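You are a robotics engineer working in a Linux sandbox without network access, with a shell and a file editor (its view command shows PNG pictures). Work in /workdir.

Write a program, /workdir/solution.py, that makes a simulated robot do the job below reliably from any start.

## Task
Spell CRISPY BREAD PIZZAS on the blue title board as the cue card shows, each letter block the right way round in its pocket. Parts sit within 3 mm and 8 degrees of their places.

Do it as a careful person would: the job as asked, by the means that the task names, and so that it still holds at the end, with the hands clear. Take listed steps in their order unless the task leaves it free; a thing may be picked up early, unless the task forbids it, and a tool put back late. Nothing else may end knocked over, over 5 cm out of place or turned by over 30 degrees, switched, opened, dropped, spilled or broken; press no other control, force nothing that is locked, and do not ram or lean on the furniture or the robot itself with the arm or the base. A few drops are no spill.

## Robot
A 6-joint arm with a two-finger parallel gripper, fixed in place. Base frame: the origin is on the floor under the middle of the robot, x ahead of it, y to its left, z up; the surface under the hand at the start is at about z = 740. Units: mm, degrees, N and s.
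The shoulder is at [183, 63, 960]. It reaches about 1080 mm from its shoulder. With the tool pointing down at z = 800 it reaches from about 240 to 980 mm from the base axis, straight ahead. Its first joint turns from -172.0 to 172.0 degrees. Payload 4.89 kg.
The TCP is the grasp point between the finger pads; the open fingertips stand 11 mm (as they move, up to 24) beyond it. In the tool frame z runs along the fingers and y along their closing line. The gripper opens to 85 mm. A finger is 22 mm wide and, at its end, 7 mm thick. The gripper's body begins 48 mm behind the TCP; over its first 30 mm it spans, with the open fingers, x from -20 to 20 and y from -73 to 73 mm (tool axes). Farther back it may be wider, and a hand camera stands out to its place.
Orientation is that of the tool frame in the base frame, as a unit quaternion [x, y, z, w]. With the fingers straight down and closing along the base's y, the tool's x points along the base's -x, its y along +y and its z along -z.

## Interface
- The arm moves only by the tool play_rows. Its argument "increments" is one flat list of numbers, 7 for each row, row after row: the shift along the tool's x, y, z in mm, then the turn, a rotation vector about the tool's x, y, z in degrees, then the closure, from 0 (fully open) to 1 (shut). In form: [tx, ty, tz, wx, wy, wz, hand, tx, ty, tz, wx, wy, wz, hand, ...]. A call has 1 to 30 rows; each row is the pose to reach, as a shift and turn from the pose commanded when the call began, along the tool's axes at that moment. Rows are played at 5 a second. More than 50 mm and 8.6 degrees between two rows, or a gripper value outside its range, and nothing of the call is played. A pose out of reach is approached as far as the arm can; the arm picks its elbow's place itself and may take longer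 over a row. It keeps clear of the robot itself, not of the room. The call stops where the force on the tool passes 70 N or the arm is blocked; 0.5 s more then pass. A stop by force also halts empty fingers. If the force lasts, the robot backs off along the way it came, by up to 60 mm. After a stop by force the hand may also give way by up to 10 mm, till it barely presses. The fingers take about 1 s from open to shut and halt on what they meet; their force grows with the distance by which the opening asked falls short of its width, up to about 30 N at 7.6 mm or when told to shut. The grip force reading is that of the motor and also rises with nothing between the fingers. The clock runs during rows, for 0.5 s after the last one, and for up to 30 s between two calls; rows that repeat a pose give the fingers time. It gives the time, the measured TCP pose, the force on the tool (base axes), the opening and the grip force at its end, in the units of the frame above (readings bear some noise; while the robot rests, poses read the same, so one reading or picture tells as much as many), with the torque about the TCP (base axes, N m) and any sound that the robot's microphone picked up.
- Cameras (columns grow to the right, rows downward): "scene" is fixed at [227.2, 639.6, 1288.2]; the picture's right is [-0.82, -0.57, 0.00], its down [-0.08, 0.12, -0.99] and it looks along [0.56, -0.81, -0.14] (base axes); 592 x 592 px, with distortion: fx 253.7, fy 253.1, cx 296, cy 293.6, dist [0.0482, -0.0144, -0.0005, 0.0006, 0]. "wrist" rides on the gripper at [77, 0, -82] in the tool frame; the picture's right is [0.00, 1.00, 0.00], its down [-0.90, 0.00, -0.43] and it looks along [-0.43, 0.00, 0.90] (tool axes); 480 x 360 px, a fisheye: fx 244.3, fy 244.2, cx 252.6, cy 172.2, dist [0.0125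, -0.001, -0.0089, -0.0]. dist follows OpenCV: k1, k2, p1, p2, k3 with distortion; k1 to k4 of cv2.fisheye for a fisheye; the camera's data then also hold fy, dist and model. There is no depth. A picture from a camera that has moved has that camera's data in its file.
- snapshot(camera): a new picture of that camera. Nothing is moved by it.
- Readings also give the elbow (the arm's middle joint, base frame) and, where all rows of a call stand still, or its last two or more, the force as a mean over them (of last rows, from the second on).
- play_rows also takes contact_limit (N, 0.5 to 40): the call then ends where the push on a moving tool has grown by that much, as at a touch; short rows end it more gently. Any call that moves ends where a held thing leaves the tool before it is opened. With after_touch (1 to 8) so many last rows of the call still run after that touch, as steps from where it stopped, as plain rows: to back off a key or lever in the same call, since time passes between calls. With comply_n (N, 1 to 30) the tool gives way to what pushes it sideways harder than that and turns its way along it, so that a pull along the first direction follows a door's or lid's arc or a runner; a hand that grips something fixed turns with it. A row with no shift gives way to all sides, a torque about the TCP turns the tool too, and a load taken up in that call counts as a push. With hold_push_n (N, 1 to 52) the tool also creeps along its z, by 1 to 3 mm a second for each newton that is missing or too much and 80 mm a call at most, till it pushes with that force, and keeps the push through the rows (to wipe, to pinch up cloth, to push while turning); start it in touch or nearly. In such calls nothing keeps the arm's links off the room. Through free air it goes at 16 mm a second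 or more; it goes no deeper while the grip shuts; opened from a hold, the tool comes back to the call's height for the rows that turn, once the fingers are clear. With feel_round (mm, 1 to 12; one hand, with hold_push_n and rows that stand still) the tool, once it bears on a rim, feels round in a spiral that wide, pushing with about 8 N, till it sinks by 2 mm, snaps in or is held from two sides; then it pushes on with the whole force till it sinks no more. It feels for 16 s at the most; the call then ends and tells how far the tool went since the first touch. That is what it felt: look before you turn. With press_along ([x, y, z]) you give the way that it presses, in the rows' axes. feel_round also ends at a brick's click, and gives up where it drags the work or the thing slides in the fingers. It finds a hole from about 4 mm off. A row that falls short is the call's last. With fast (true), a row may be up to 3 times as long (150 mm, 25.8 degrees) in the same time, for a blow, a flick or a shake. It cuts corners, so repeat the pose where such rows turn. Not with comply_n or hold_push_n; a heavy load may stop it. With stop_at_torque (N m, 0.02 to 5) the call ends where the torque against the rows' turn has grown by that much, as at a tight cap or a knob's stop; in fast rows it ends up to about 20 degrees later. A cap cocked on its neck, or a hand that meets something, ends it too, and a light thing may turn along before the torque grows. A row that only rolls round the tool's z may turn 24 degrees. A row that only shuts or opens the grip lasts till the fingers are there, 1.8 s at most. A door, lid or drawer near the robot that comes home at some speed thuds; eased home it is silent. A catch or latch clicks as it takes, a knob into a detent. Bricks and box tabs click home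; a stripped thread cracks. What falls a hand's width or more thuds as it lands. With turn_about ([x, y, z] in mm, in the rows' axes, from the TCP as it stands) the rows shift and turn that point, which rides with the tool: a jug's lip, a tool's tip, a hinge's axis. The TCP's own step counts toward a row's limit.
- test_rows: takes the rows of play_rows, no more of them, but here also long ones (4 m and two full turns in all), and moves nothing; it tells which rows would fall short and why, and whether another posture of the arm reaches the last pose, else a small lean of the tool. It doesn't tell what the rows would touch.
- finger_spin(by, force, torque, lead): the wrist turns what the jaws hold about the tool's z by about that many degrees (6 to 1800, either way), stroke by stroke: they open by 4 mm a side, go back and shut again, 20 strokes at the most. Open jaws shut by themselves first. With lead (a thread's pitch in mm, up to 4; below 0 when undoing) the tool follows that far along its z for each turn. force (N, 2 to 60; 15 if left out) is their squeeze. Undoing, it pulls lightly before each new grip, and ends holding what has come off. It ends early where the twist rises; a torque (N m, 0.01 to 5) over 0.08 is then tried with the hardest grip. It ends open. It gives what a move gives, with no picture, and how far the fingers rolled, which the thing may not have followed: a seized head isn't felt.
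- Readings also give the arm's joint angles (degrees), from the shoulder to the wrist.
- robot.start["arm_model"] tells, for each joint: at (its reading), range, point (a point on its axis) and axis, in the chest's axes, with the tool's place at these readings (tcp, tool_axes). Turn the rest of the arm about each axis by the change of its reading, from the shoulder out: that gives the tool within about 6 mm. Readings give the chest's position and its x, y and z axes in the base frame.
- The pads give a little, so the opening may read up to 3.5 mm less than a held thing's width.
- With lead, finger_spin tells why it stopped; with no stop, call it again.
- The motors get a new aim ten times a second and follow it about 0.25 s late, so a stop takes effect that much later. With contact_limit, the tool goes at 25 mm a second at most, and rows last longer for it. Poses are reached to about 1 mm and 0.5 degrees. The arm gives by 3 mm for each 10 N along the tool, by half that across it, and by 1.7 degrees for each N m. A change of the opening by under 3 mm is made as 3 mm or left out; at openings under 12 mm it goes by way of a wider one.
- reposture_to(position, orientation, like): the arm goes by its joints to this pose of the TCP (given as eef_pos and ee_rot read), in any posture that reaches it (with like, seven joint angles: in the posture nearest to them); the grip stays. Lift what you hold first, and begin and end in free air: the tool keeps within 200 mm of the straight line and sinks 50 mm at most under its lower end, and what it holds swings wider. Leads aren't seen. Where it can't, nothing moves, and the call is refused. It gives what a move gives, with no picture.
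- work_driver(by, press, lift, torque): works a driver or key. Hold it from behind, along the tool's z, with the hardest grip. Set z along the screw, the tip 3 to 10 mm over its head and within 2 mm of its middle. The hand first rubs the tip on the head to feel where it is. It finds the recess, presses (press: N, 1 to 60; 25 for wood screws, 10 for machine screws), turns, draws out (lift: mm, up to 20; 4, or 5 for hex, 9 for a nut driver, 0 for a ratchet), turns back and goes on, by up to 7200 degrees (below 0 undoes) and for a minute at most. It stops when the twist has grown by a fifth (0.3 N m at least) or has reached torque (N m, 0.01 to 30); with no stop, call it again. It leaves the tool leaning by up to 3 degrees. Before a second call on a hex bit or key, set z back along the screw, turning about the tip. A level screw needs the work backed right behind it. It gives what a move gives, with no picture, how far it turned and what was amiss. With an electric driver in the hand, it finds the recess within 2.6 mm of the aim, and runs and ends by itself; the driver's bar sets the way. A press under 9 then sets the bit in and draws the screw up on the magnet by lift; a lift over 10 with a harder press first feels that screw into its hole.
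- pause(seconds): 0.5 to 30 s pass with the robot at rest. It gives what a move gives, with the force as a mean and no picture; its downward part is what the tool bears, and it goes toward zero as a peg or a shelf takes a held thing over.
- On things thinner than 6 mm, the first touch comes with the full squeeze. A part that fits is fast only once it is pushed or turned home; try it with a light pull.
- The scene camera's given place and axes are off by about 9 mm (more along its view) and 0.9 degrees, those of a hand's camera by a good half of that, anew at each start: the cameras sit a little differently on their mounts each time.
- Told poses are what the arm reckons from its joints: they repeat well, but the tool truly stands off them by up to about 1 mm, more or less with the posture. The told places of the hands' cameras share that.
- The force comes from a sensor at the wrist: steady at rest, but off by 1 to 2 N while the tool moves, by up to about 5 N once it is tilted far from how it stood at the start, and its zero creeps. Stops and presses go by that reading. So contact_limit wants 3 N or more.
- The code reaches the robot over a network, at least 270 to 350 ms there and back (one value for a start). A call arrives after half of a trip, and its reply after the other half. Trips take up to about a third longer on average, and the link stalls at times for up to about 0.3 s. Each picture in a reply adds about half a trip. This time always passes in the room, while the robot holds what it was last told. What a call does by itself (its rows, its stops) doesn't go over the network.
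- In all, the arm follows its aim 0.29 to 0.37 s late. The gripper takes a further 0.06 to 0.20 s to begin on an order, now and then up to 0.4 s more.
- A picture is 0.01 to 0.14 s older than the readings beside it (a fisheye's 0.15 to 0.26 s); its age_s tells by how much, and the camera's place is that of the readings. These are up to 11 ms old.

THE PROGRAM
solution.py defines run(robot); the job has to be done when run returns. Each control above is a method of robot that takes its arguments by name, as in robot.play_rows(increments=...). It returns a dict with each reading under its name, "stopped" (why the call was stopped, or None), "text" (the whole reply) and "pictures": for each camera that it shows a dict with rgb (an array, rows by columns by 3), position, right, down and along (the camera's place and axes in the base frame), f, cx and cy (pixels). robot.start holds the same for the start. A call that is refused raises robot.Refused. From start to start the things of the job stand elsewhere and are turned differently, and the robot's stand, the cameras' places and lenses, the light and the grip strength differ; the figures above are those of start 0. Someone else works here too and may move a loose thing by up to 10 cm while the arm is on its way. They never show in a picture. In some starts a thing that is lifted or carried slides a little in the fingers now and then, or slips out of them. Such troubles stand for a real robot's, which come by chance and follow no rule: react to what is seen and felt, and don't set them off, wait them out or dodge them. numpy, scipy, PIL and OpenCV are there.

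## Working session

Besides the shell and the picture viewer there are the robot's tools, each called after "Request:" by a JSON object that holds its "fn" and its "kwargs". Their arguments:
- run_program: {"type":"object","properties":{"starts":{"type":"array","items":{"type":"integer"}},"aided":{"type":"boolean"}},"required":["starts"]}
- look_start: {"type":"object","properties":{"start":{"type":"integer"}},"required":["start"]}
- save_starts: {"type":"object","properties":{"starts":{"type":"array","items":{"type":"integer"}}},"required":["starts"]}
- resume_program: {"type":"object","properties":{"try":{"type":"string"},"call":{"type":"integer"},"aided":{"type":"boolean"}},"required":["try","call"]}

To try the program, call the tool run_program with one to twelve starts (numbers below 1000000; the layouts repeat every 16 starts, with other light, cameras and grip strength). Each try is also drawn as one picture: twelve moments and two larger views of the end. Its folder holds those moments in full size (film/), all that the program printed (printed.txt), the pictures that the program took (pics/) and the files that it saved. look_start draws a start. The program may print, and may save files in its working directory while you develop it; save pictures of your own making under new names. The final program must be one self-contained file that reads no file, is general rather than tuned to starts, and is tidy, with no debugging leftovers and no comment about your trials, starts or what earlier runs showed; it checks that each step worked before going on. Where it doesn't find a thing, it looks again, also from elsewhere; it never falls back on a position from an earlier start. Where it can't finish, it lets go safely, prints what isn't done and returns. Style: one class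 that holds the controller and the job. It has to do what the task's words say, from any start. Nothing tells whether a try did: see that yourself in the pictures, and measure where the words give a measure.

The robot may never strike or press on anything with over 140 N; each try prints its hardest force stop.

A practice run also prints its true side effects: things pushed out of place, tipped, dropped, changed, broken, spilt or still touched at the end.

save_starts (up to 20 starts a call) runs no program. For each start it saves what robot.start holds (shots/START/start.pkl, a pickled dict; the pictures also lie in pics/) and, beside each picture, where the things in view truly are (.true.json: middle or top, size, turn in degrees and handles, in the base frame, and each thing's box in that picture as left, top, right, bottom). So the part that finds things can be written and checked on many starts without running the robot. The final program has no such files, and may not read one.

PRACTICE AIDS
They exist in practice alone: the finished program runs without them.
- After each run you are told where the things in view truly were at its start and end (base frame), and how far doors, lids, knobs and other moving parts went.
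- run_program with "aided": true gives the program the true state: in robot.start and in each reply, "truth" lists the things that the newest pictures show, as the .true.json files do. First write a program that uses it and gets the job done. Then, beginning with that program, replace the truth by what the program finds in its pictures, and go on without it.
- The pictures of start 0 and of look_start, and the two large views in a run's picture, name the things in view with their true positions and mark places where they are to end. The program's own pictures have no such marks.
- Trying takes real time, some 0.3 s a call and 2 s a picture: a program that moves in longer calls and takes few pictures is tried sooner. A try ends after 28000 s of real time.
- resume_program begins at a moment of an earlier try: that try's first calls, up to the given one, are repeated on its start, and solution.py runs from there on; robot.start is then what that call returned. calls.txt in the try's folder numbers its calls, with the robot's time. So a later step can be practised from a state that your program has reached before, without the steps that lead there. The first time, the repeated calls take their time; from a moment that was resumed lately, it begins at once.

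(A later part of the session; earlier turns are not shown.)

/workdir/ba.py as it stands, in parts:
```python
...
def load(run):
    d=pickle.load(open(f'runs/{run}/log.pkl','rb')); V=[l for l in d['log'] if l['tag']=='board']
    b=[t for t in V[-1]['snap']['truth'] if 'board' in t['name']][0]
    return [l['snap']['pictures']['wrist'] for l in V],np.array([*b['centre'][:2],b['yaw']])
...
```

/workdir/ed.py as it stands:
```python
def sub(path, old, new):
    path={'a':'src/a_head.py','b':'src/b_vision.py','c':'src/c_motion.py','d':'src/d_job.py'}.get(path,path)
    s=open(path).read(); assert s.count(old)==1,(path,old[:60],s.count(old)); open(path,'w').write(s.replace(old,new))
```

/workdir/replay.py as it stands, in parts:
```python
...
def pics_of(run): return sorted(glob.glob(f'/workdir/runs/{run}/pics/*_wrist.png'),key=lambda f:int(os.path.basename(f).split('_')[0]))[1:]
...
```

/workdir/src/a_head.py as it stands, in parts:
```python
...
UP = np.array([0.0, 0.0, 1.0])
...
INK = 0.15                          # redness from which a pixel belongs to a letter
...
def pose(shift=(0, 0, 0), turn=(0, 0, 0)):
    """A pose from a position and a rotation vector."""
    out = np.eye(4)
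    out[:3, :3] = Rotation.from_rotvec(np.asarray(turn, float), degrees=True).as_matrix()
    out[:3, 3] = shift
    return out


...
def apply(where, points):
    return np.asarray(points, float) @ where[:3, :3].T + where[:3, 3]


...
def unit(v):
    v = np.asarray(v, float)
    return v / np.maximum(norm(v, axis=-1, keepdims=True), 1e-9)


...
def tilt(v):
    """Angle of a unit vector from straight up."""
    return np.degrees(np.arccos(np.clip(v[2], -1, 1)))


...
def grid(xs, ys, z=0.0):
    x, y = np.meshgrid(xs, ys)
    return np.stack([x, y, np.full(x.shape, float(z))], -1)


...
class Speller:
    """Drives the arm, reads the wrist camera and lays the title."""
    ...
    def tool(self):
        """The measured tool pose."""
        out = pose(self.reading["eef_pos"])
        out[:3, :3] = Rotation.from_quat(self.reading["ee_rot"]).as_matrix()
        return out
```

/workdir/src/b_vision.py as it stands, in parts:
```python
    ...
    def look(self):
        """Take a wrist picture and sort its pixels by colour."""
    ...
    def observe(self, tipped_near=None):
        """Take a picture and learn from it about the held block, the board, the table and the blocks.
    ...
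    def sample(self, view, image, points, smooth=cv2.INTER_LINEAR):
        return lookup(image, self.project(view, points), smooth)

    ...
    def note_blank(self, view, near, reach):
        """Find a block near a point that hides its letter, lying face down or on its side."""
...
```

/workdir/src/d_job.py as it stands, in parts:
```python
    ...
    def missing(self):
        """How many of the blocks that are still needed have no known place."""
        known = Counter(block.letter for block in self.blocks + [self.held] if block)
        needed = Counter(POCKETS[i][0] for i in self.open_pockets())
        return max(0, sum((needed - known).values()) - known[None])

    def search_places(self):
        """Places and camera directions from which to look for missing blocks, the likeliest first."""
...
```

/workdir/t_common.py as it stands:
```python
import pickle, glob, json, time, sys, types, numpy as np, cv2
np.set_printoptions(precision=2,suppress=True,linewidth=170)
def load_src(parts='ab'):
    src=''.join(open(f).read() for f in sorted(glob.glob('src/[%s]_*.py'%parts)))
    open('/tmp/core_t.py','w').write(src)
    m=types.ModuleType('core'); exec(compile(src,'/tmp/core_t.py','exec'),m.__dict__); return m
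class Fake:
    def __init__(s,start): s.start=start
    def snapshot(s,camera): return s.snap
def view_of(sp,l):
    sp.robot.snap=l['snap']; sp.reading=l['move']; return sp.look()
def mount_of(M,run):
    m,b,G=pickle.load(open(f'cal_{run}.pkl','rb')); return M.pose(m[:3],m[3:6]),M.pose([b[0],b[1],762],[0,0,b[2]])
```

View /workdir/m.png

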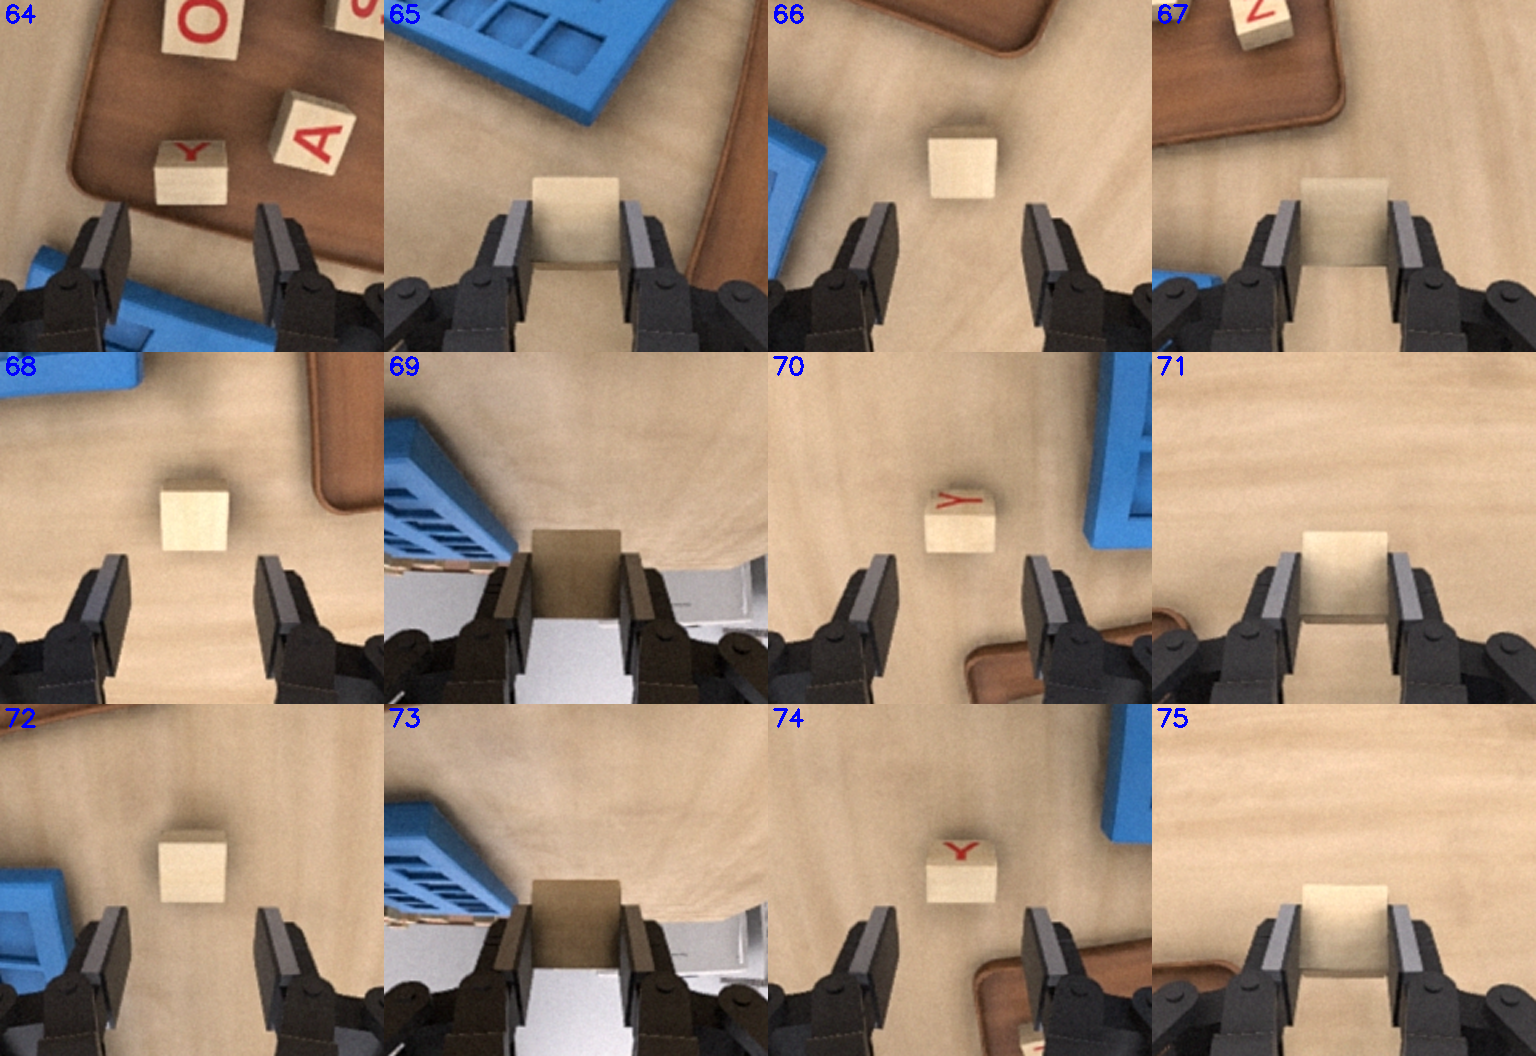

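```bash
cd /workdir && python3 - <<'EOF'
from ed import sub
sub('b','''        away = np.dot(face[:3, 1], place - view.camera[:3, 3]) > 0
        turn = 180 if depth > half_height else -90 if away else 90
''','''        if np.dot(face[:3, 1], place - view.camera[:3, 3]) < 0:
            face = face @ pose(turn=UP * 180)
        # A block on its side has its letter on the far side, unless the near one shows ink.
        near_side, side = face @ pose([0, -depth, -half_height], (90, 0, 0)), np.linspace(-10, 10, 21)
        inked = self.sample(view, view.redness, apply(near_side, grid(side, side))).max() > 0.8 * INK
        turn = 180 if depth > half_height else 90 if inked else -90
''')
sub('d','''        for count, (point, yaw) in enumerate(self.search_places()):
''','''        views = []
        for point, yaw in self.search_places():
''')
sub('d','''            view = self.observe(tipped_near=point)
            if self.missing() and self.lost is not None and count >= 2:
                self.note_blank(view, point, 130)
            if not self.missing():
                return True
''','''            views.append(self.observe(tipped_near=point))
            for view in views[::-1] if len(views) == 3 else views[3:][-1:]:
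                if self.missing() and self.lost is not None:
                    self.note_blank(view, view.tool[:3, 3], 130)
            if not self.missing():
                return True
''')
EOF
cat > t16.py <<'EOF'
from t_common import *
import replay, types, copy
M=load_src('abcd')
def direct(run,n,top=762):
    start,rec=pickle.load(open(f'runs/{run}/rec.pkl','rb')); F=replay.pics_of(run)
    i=next(i for i,r in enumerate(rec) if r[0]=='snap' and r[1]==n); last=[r for r in rec[:i] if r[0]=='play'][-1][2]
    log=open(f'runs/{run}/log.txt').read()
    import re; m=re.findall(r'adjust_mount -> True \[(.*?)\] P\(\[(.*?)\] y(\S+)',log)[-1]; x=np.array(m[0].split(),float); b=np.array(m[1].split(),float)
    class R:
        start=last; Refused=KeyError
        def snapshot(s,**k): return dict(pictures=dict(wrist=dict(rec[i][2]['pictures']['wrist'],rgb=cv2.imread(F[n-1])[...,::-1])))
    sp=M.Speller(R()); sp.mount=M.pose(x[:3],x[3:]); sp.top=b[2]; sp.board=M.pose(b,[0,0,float(m[2])]); return sp
if __name__=='__main__':
  for n in (64,66,70,74,22,26,33,37,39):
    sp=direct('011_start28',n); v=sp.look(); b=sp.note_blank(v,v.tool[:3,3],25)
    print(n,None if b is None else (b.pose[:3,3],M.tilt(b.pose[:3,2]).round(),'toward camera %.2f'%np.dot(b.pose[:3,2],M.unit(v.camera[:3,3]-b.pose[:3,3]))))
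EOF
python3 t16.py; grep -n -B6 -A6 "grip on block" runs/011_start34/log.txt runs/011_start26/log.txt | sed 's/runs.011_//; s/log.txt//; s/ board P.*//' | cut -c1-170
```

```text
64 (array([ 678.9 , -279.86,  757.47]), np.float64(90.0), 'toward camera 0.45')
66 (array([ 469.44, -210.62,  749.14]), np.float64(180.0), 'toward camera -0.90')
70 (array([ 470.34, -170.03,  754.22]), np.float64(90.0), 'toward camera 0.43')
74 (array([ 464.31, -199.01,  752.95]), np.float64(89.0), 'toward camera 0.44')
22 (array([713.95,  80.33, 755.  ]), np.float64(89.0), 'toward camera 0.44')
26 (array([500.42, 116.65, 753.29]), np.float64(89.0), 'toward camera 0.45')
33 None
37 None
39 None
start34/-371- plan_grip -> grip(side 90 pitch 0 gap 44 z 23.0 room 10.1) 
start34/-372- > pick (Z:P([717.6  10.5 748.9] y-14.2 t0.0), grip(side 90 pitch 0 gap 44 z 23.0 room 10.1))
start34/-373-   observe -> view(board=True held=False seated=[11] loose=Z) pic 108 call 384
start34/-374-   look_closely -> Z:P([717.1  11.4 748.9] y-14.9 t0.0) 
start34/-375-   plan_grip -> grip(side 0 pitch 0 gap 44 z 23.0 room 2.6) 
start34/-376-   descend -> 5.9 err [0.7 0.1 5.9] F [0.4, 1.0, 0.8]
start34/:377: ! pick RuntimeError('the grip on block Z failed')
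start34/-378- plan_grip -> grip(side 90 pitch 0 gap 44 z 23.0 room 10.1) 
start34/-379- > pick (Z:P([717.1  11.4 748.9] y-14.9 t0.0), grip(side 90 pitch 0 gap 44 z 23.0 room 10.1))
start34/-380-   observe -> view(board=True held=False seated=[11, 12] loose=Z) pic 109 call 389
start34/-381-   look_closely -> Z:P([717.1  10.9 748.9] y-14.5 t0.0) 
start34/-382-   plan_grip -> grip(side 90 pitch 0 gap 44 z 23.0 room 10.1) 
start34/-383-   descend -> None err [-0.1  0.1 -0.2] F [0.5, 0.4, 0.3]
--
start26/-118- plan_grip -> grip(side 180 pitch 0 gap 44 z 23.0 room 10.1) 
start26/-119- > pick (P:P([ 619.2 -427.7  753.4] y-99.0 t0.0), grip(side 180 pitch 0 gap 44 z 23.0 room 10.1))
start26/-120-   observe -> view(board=False held=False seated=[] loose=RPSZ) pic 35 call 127
start26/-121-   look_closely -> P:P([ 619.1 -425.9  753.4] y-98.9 t0.0) 
start26/-122-   plan_grip -> grip(side 180 pitch 0 gap 44 z 23.0 room 10.1) 
start26/-123-   descend -> None err [0.6 0.3 0.6] F [0.3, 0.3, -0.6]
start26/:124: ! pick RuntimeError('the grip on block P failed')
start26/-125- plan_grip -> grip(side 0 pitch 0 gap 44 z 23.0 room 10.1) 
start26/-126- > pick (P:P([ 619.1 -425.9  753.4] y-98.9 t0.0), grip(side 0 pitch 0 gap 44 z 23.0 room 10.1))
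start26/-127-   observe -> view(board=False held=False seated=[] loose=AZASRP) pic 36 call 134
start26/-128-   look_closely -> None 
start26/-129- plan_grip -> grip(side 180 pitch 0 gap 44 z 23.0 room 2.6) 
start26/-130- > pick (P:P([ 632.7 -464.3  753.4] y-98.7 t0.0), grip(side 180 pitch 0 gap 44 z 23.0 room 2.6))
```

```bash
cd /workdir && cat build.sh && wc -l src/*.py && cat src/a_head.py
```

```text
#!/bin/bash
cd /workdir
cat src/[a-d]_*.py > solution.py
for f in "$@"; do cat $f >> solution.py; done
python3 -m py_compile solution.py && wc -l solution.py
  293 src/a_head.py
  489 src/b_vision.py
  170 src/c_motion.py
  440 src/d_job.py
 1392 total
"""Spell CRISPY BREAD PIZZAS on the title board with the letter blocks.

The wrist camera is calibrated on the board. Each block is then read, gripped across its
letter's height, measured in the fingers above its pocket and lowered in under a force guard.
Blocks that lie out of reach, askew or on the wrong face are first set down on a free spot.

Poses are 4 x 4 matrices; units are mm, degrees and N. Board and block frames have x along
the reading direction, y toward the top of the letters and z out of the lettered face.
"""

from collections import Counter
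from itertools import product
from types import SimpleNamespace

import cv2
import numpy as np
from numpy.linalg import inv, norm
from scipy.optimize import least_squares
from scipy.spatial.transform import Rotation

# The title and its board, whose frame lies in the middle of the top face.
WORDS = ("CRISPY", "BREAD", "PIZZAS")
ROW_Y = (40.0, -16.0, -72.0)
POCKET_PITCH, POCKET_HALF, POCKET_DEPTH = 38.0, 16.1, 6.0
POCKETS = [(letter, (i - (len(word) - 1) / 2) * POCKET_PITCH, y)
           for word, y in zip(WORDS, ROW_Y) for i, letter in enumerate(word)]
BOARD_HALF = np.array([128.0, 105.0, 11.0])
HEADING_HALF, HEADING_Y = (88.0, 7.0), 81.0
TABLE_Z, TRAY_FLOOR = 740.0, 4.0

# The cue card leans back on its stand; its frame lies in the middle of its blue panel.
CARD_HALF = np.array([155.0, 118.0, 4.0])
CARD_PANEL_HALF = np.array([113.0, 77.5])
CARD_LEAN, CARD_PANEL_Z = 30.0, 83.0

# The blocks, with the outlines of their letters in tenths of a millimetre about the middle.
BLOCK_HALF = np.array([15.0, 15.0, 9.0])
GLYPHS = {
    "A": "-96,-99 -24,99 24,99 96,-99 59,-99 39,-48 -39,-48 -59,-99; -32,-19 32,-19 0,72",
    "B": "-84,-99 -84,99 19,99 45,94 63,85 75,70 79,50 73,26 50,5 77,-11 89,-28 91,-50 80,-77 "
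         "60,-91 30,-99; -46,-10 18,-10 43,-20 52,-42 43,-63 22,-71 -46,-71; "
         "-46,72 10,72 32,64 41,45 32,25 12,18 -46,18",
    "C": "-28,95 -59,79 -81,49 -90,0 -83,-44 -67,-72 -35,-93 3,-100 43,-94 73,-76 91,-48 59,-35 "
         "45,-57 24,-69 -1,-71 -23,-64 -39,-49 -52,-6 -48,31 -33,57 -7,69 13,70 31,66 45,57 "
         "57,38 89,49 72,77 44,94 12,100",
    "D": "-84,99 -84,-99 0,-99 32,-93 58,-79 79,-54 91,-22 92,8 82,50 53,83 23,95 -15,99; "
         "-46,71 -7,71 18,66 35,54 48,36 54,4 49,-26 36,-51 16,-66 -5,-70 -46,-70",
    "E": "-77,99 77,99 77,71 -39,71 -39,15 68,15 68,-13 -39,-13 -39,-71 84,-71 84,-99 -77,-99",
    "I": "-19,99 19,99 19,-99 -19,-99",
    "K": "-85,99 -47,99 -47,5 48,99 90,99 6,15 97,-99 55,-99 -19,-7 -47,-29 -47,-99 -85,-99",
    "O": "0,100 38,94 71,71 88,39 94,0 88,-39 71,-71 38,-94 0,-100 -38,-94 -71,-71 -88,-39 "
         "-94,0 -88,39 -71,71 -38,94; 0,71 27,65 47,45 56,0 47,-45 27,-65 0,-71 -27,-65 "
         "-47,-45 -56,0 -47,45 -27,65",
    "P": "-77,99 20,99 42,96 62,87 77,72 85,48 84,23 74,-1 57,-17 41,-24 20,-27 -38,-27 -38,-99 "
         "-77,-99; -39,71 12,71 33,64 44,52 47,34 42,17 30,6 12,1 -39,1",
    "R": "-86,99 25,99 58,90 77,75 86,55 85,25 74,4 42,-15 97,-99 54,-99 5,-23 -46,-23 -46,-99 "
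         "-86,-99; -46,71 15,71 37,64 47,50 47,28 34,12 18,7 -46,7",
    "S": "-46,92 -64,79 -74,62 -76,38 -69,19 -58,7 -39,-3 13,-16 31,-23 42,-33 44,-49 33,-66 "
         "11,-72 -14,-71 -33,-64 -49,-42 -84,-48 -70,-78 -45,-93 -20,-99 22,-99 58,-87 72,-74 "
         "81,-54 82,-34 74,-14 50,5 28,13 -12,22 -34,33 -40,51 -32,66 -13,73 8,74 29,66 43,47 "
         "76,54 66,78 50,90 25,99 -14,100",
    "T": "-84,99 84,99 84,71 19,71 19,-99 -19,-99 -19,71 -84,71",
    "Y": "-90,99 -51,99 0,12 51,99 90,99 19,-18 19,-99 -19,-99 -19,-18",
    "Z": "-68,99 72,99 72,71 -39,-71 79,-71 79,-99 -79,-99 -79,-71 34,71 -68,71",
}
TWO_WAY_LETTERS = "ISZ"

# The arm: first axis, shoulder height, usable stretch of both links, wrist offsets, roll range.
ARM_AXIS, SHOULDER_Z, MAX_STRETCH = np.array([60.0, 0.0, 0.0]), 960.0, 806.0
WRIST_SIDE, WRIST_LINK, WRIST_TO_TCP, WRIST_RADIUS, MAX_ROLL = 133.0, 100.0, 242.0, 60.0, 166.0

# The hand: its openings, how far the fingertips pass the TCP at an opening, a finger's section
# as (outward from the pad, back from the tip), and spheres round body and camera as (x, y, z, r).
WIDE, AROUND, SNUG, SQUEEZE = 85.2, 44.0, 37.0, 18.0
TIP_AT_GAP = ((0.0, 30.0, 44.0, 85.0), (24.0, 23.5, 21.9, 11.0))
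FINGER_SECTION = [(0, 0), (7, 0), (0, 7), (7.5, 7), (0, 15), (8, 15), (0, 25), (10, 25), (0, 37),
                  (16, 37), (30, 55), (40, 75)]
HAND_SPHERES = [(0, 0, -100, 42), (0, 0, -140, 42), (0, 0, -190, 45), (0, 0, -242, 60),
                (84, 0, -96, 26), (50, 0, -115, 18), (-55, 0, -112, 28)]
MAX_TILT = 52.0

# Heights over the board's face: a carried block's underside, empty fingertips, and the TCP for
# a close look, a search and an overview.
CARRY, PASS, CLOSE_LOOK, SEARCH_LOOK, OVERVIEW = 24.0, 40.0, 62.0, 130.0, 340.0
# Views of the board for the calibration: offset from its middle, height, and the camera's direction.
CALIBRATION_VIEWS = [((0, 80), 130, 0), ((0, -80), 100, 0), ((0, -40), 90, -80), ((0, 40), 90, 80),
                     ((0, 0), CLOSE_LOOK, 0)]
TOUCH, SEAT_PUSH = 4.5, 7.0         # forces that end a guarded descent
SLANT_BIAS = 0.8                    # a held block, seen aslant, looks this much farther off than it is
MAX_STEPS, MAX_SETBACKS = 120, 24

UP = np.array([0.0, 0.0, 1.0])
UNKNOWN, BLUE, WARM = 0, 1, 2       # colours in a picture; wood, trays and blocks are warm
BARE, LEAD, COVERED = 1, 2, 3       # cells of the table's chart; trays and letters are leads
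CHART_CELL = 6.0
INK = 0.15                          # redness from which a pixel belongs to a letter
POLAR_RADII, POLAR_STEPS = np.linspace(0.15, 2.1, 14), 72


def pose(shift=(0, 0, 0), turn=(0, 0, 0)):
    """A pose from a position and a rotation vector."""
    out = np.eye(4)
    out[:3, :3] = Rotation.from_rotvec(np.asarray(turn, float), degrees=True).as_matrix()
    out[:3, 3] = shift
    return out


def frame(origin, x, z):
    """A pose whose z axis is z and whose x axis is as near to x as it can be."""
    z = unit(z)
    x = unit(x - np.dot(x, z) * z)
    out = np.eye(4)
    out[:3] = np.column_stack([x, np.cross(z, x), z, origin])
    return out


def between(a, b):
    """Shift and rotation vector that lead from pose a to pose b, in a's axes."""
    step = inv(a) @ b
    return np.r_[step[:3, 3], Rotation.from_matrix(step[:3, :3]).as_rotvec(degrees=True)]


def is_near(a, b, distance, angle):
    step = between(a, b)
    return norm(step[:3]) < distance and norm(step[3:]) < angle


def apply(where, points):
    return np.asarray(points, float) @ where[:3, :3].T + where[:3, 3]


def raised(where, height):
    return pose(UP * height) @ where


def pointing_down(point, yaw):
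    """A tool pose whose camera looks in the direction yaw."""
    return pose(point, UP * yaw) @ np.diag([-1.0, 1.0, -1.0, 1.0])


def unit(v):
    v = np.asarray(v, float)
    return v / np.maximum(norm(v, axis=-1, keepdims=True), 1e-9)


def heading(v):
    return np.degrees(np.arctan2(v[1], v[0]))


def tilt(v):
    """Angle of a unit vector from straight up."""
    return np.degrees(np.arccos(np.clip(v[2], -1, 1)))


def apart(a, b):
    """Level distance between points."""
    return norm(np.asarray(a)[..., :2] - np.asarray(b)[..., :2], axis=-1)


def grid(xs, ys, z=0.0):
    x, y = np.meshgrid(xs, ys)
    return np.stack([x, y, np.full(x.shape, float(z))], -1)


def lattice(where, half=BLOCK_HALF):
    """Corners of a box and the middles of its edges and faces."""
    return apply(where, np.array(list(product((-1, 0, 1), repeat=3))) * half)


def underside(where):
    """Height of a block's lowest corner."""
    return lattice(where)[:, 2].min()


def box_distance(points, where, half):
    """Signed distance from points to a box."""
    over = np.abs((points - where[:3, 3]) @ where[:3, :3]) - half
    return norm(np.maximum(over, 0), axis=-1) + np.minimum(over.max(-1), 0)


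def likeness(a, b):
    """Normalised correlation of two patches."""
    return float(unit((a - a.mean()).ravel()) @ unit((b - b.mean()).ravel()))


def lookup(image, px, smooth=cv2.INTER_LINEAR):
    """Values of an image at pixel positions of any shape; zero outside it."""
    flat = np.nan_to_num(px, nan=-9).astype(np.float32).reshape(-1, px.shape[-2], 2)
    return cv2.remap(image, flat, None, smooth).reshape(px.shape[:-1] + image.shape[2:])


def polar_print(ink, cell):
    """A letter's middle, size, and spectrum round that middle, from a square patch of ink."""
    m = cv2.moments(ink)
    if m["m00"] < 4:
        return None
    middle = np.array([m["m10"], m["m01"]]) / m["m00"]
    size = np.sqrt((m["mu20"] + m["mu02"]) / m["m00"])
    angle = np.linspace(0, 2 * np.pi, POLAR_STEPS, endpoint=False)
    rings = middle + size * POLAR_RADII[:, None, None] * np.c_[np.cos(angle), np.sin(angle)]
    values = lookup(cv2.GaussianBlur(ink, (0, 0), 0.1 * size), rings)
    values = (values - np.average(values.mean(1), weights=POLAR_RADII)) * POLAR_RADII[:, None] ** 0.5
    return SimpleNamespace(middle=(middle - (len(ink) - 1) / 2) * cell, size=size * cell,
                           spectrum=np.fft.rfft(values / max(norm(values), 1e-9)))


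def edge_table(rows):
    """Edge points: place, direction of the bright side, direction of the edge, normal of the face
    that the edge bounds, colour channel (3 is the darkest of the three) and kind."""
    point, bright, along, normal, channel, kind = map(np.array, zip(*rows))
    return SimpleNamespace(point=point, bright=bright, along=along, normal=normal, channel=channel, kind=kind)


def rectangle_edges(where, half, spacing, sign, channel, kind):
    """Edge points round a rectangle that is darker (sign 1) or brighter (-1) inside."""
    for axis, side in product((0, 1), (-1, 1)):
        out, along = where[:3, axis] * side, where[:3, 1 - axis]
        span = half[1 - axis] - 3.0
        for s in np.linspace(-span, span, int(2 * span / spacing) + 1):
            yield where[:3, 3] + out * half[axis] + along * s, out * sign, along, where[:3, 2], channel, kind


def board_edges():
    rows = list(rectangle_edges(pose(), BOARD_HALF - 0.3, 5.0, 1, 0, "border"))
    for _, x, y in POCKETS:
        rows += rectangle_edges(pose([x, y, -0.8]), (POCKET_HALF,) * 2, 6.0, 1, 1, "rim")
    return edge_table(rows)


def block_edges():
    """The edges of a block's lettered face and of its sides, which are slightly rounded."""
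    rows = list(rectangle_edges(pose(UP * (BLOCK_HALF[2] - 0.2)), BLOCK_HALF, 2.5, -1, 3, "face"))
    for yaw in range(0, 360, 90):
        side = pose(turn=UP * yaw) @ pose([0, -BLOCK_HALF[1], 0], (90, 0, 0))
        rows += rectangle_edges(side, BLOCK_HALF[::2], 2.5, -1, 3, "side")
    return rows


def glyph_model(outline):
    """Ink patch, polar print and edge points of a lettered block."""
    loops = [np.array([p.split(",") for p in loop.split()], float) / 10
             for loop in outline.split(";")]
    fine = np.zeros((384, 384), np.float32)
    cv2.fillPoly(fine, [np.round((loop * 8 + 191.5) * 16).astype(np.int32) for loop in loops],
                 1.0, shift=4)
    rows = block_edges()
    for loop in loops:
        for a, b in zip(loop, np.roll(loop, -1, 0)):
            along, count = unit(b - a), max(1, int(norm(b - a) / 1.6))
            out = np.array([along[1], -along[0]])
            col, row = np.round(((a + b) / 2 + 0.6 * out) * 8 + 191.5).astype(int)
            out *= -1 if fine[row, col] else 1
            rows += [(np.r_[a + (b - a) * (i + 0.5) / count, BLOCK_HALF[2] + 0.2],
                      np.r_[out, 0], np.r_[along, 0], UP, 1, "ink") for i in range(count)]
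    ink = cv2.resize(fine, (96, 96), interpolation=cv2.INTER_AREA)
    return SimpleNamespace(face=cv2.GaussianBlur(ink, (0, 0), 1.2)[22:74, 22:74],
                           print=polar_print(ink, 0.5), edges=edge_table(rows))


class Speller:
    """Drives the arm, reads the wrist camera and lays the title."""

    def __init__(self, robot):
        self.robot = robot
        self.reading = robot.start
        self.aim = self.tool()          # where the last command should have left the tool
        self.gap = WIDE                 # the opening last commanded
        self.mount = np.eye(4)          # the true wrist camera in the frame of the told one
        self.top = TABLE_Z + 2 * BOARD_HALF[2]      # height of the board's face
        self.board = None
        self.card = None
        self.wood = None                # tint and redness of the table
        self.filled = set()             # pockets in which the right block was seen seated
        self.blocks = []                # loose blocks: letter (None if hidden) and pose
        self.held = None                # the block in the fingers, posed in the tool frame
        self.lost = None                # where a block last went missing
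        self.failed_grips = []          # tool poses at which a grip came to nothing
        self.boxed_in = []              # blocks for which a close look showed no grip
        self.cells = grid(np.arange(200, 1300, CHART_CELL), np.arange(-900, 900, CHART_CELL), TABLE_Z)
        self.chart = np.zeros(self.cells.shape[:2], np.uint8)
        self.glyphs = {letter: glyph_model(outline) for letter, outline in GLYPHS.items()}
        self.board_edges = board_edges()

    @property
    def table(self):
        return self.top - 2 * BOARD_HALF[2]

    def tool(self):
        """The measured tool pose."""
        out = pose(self.reading["eef_pos"])
        out[:3, :3] = Rotation.from_quat(self.reading["ee_rot"]).as_matrix()
        return out
```

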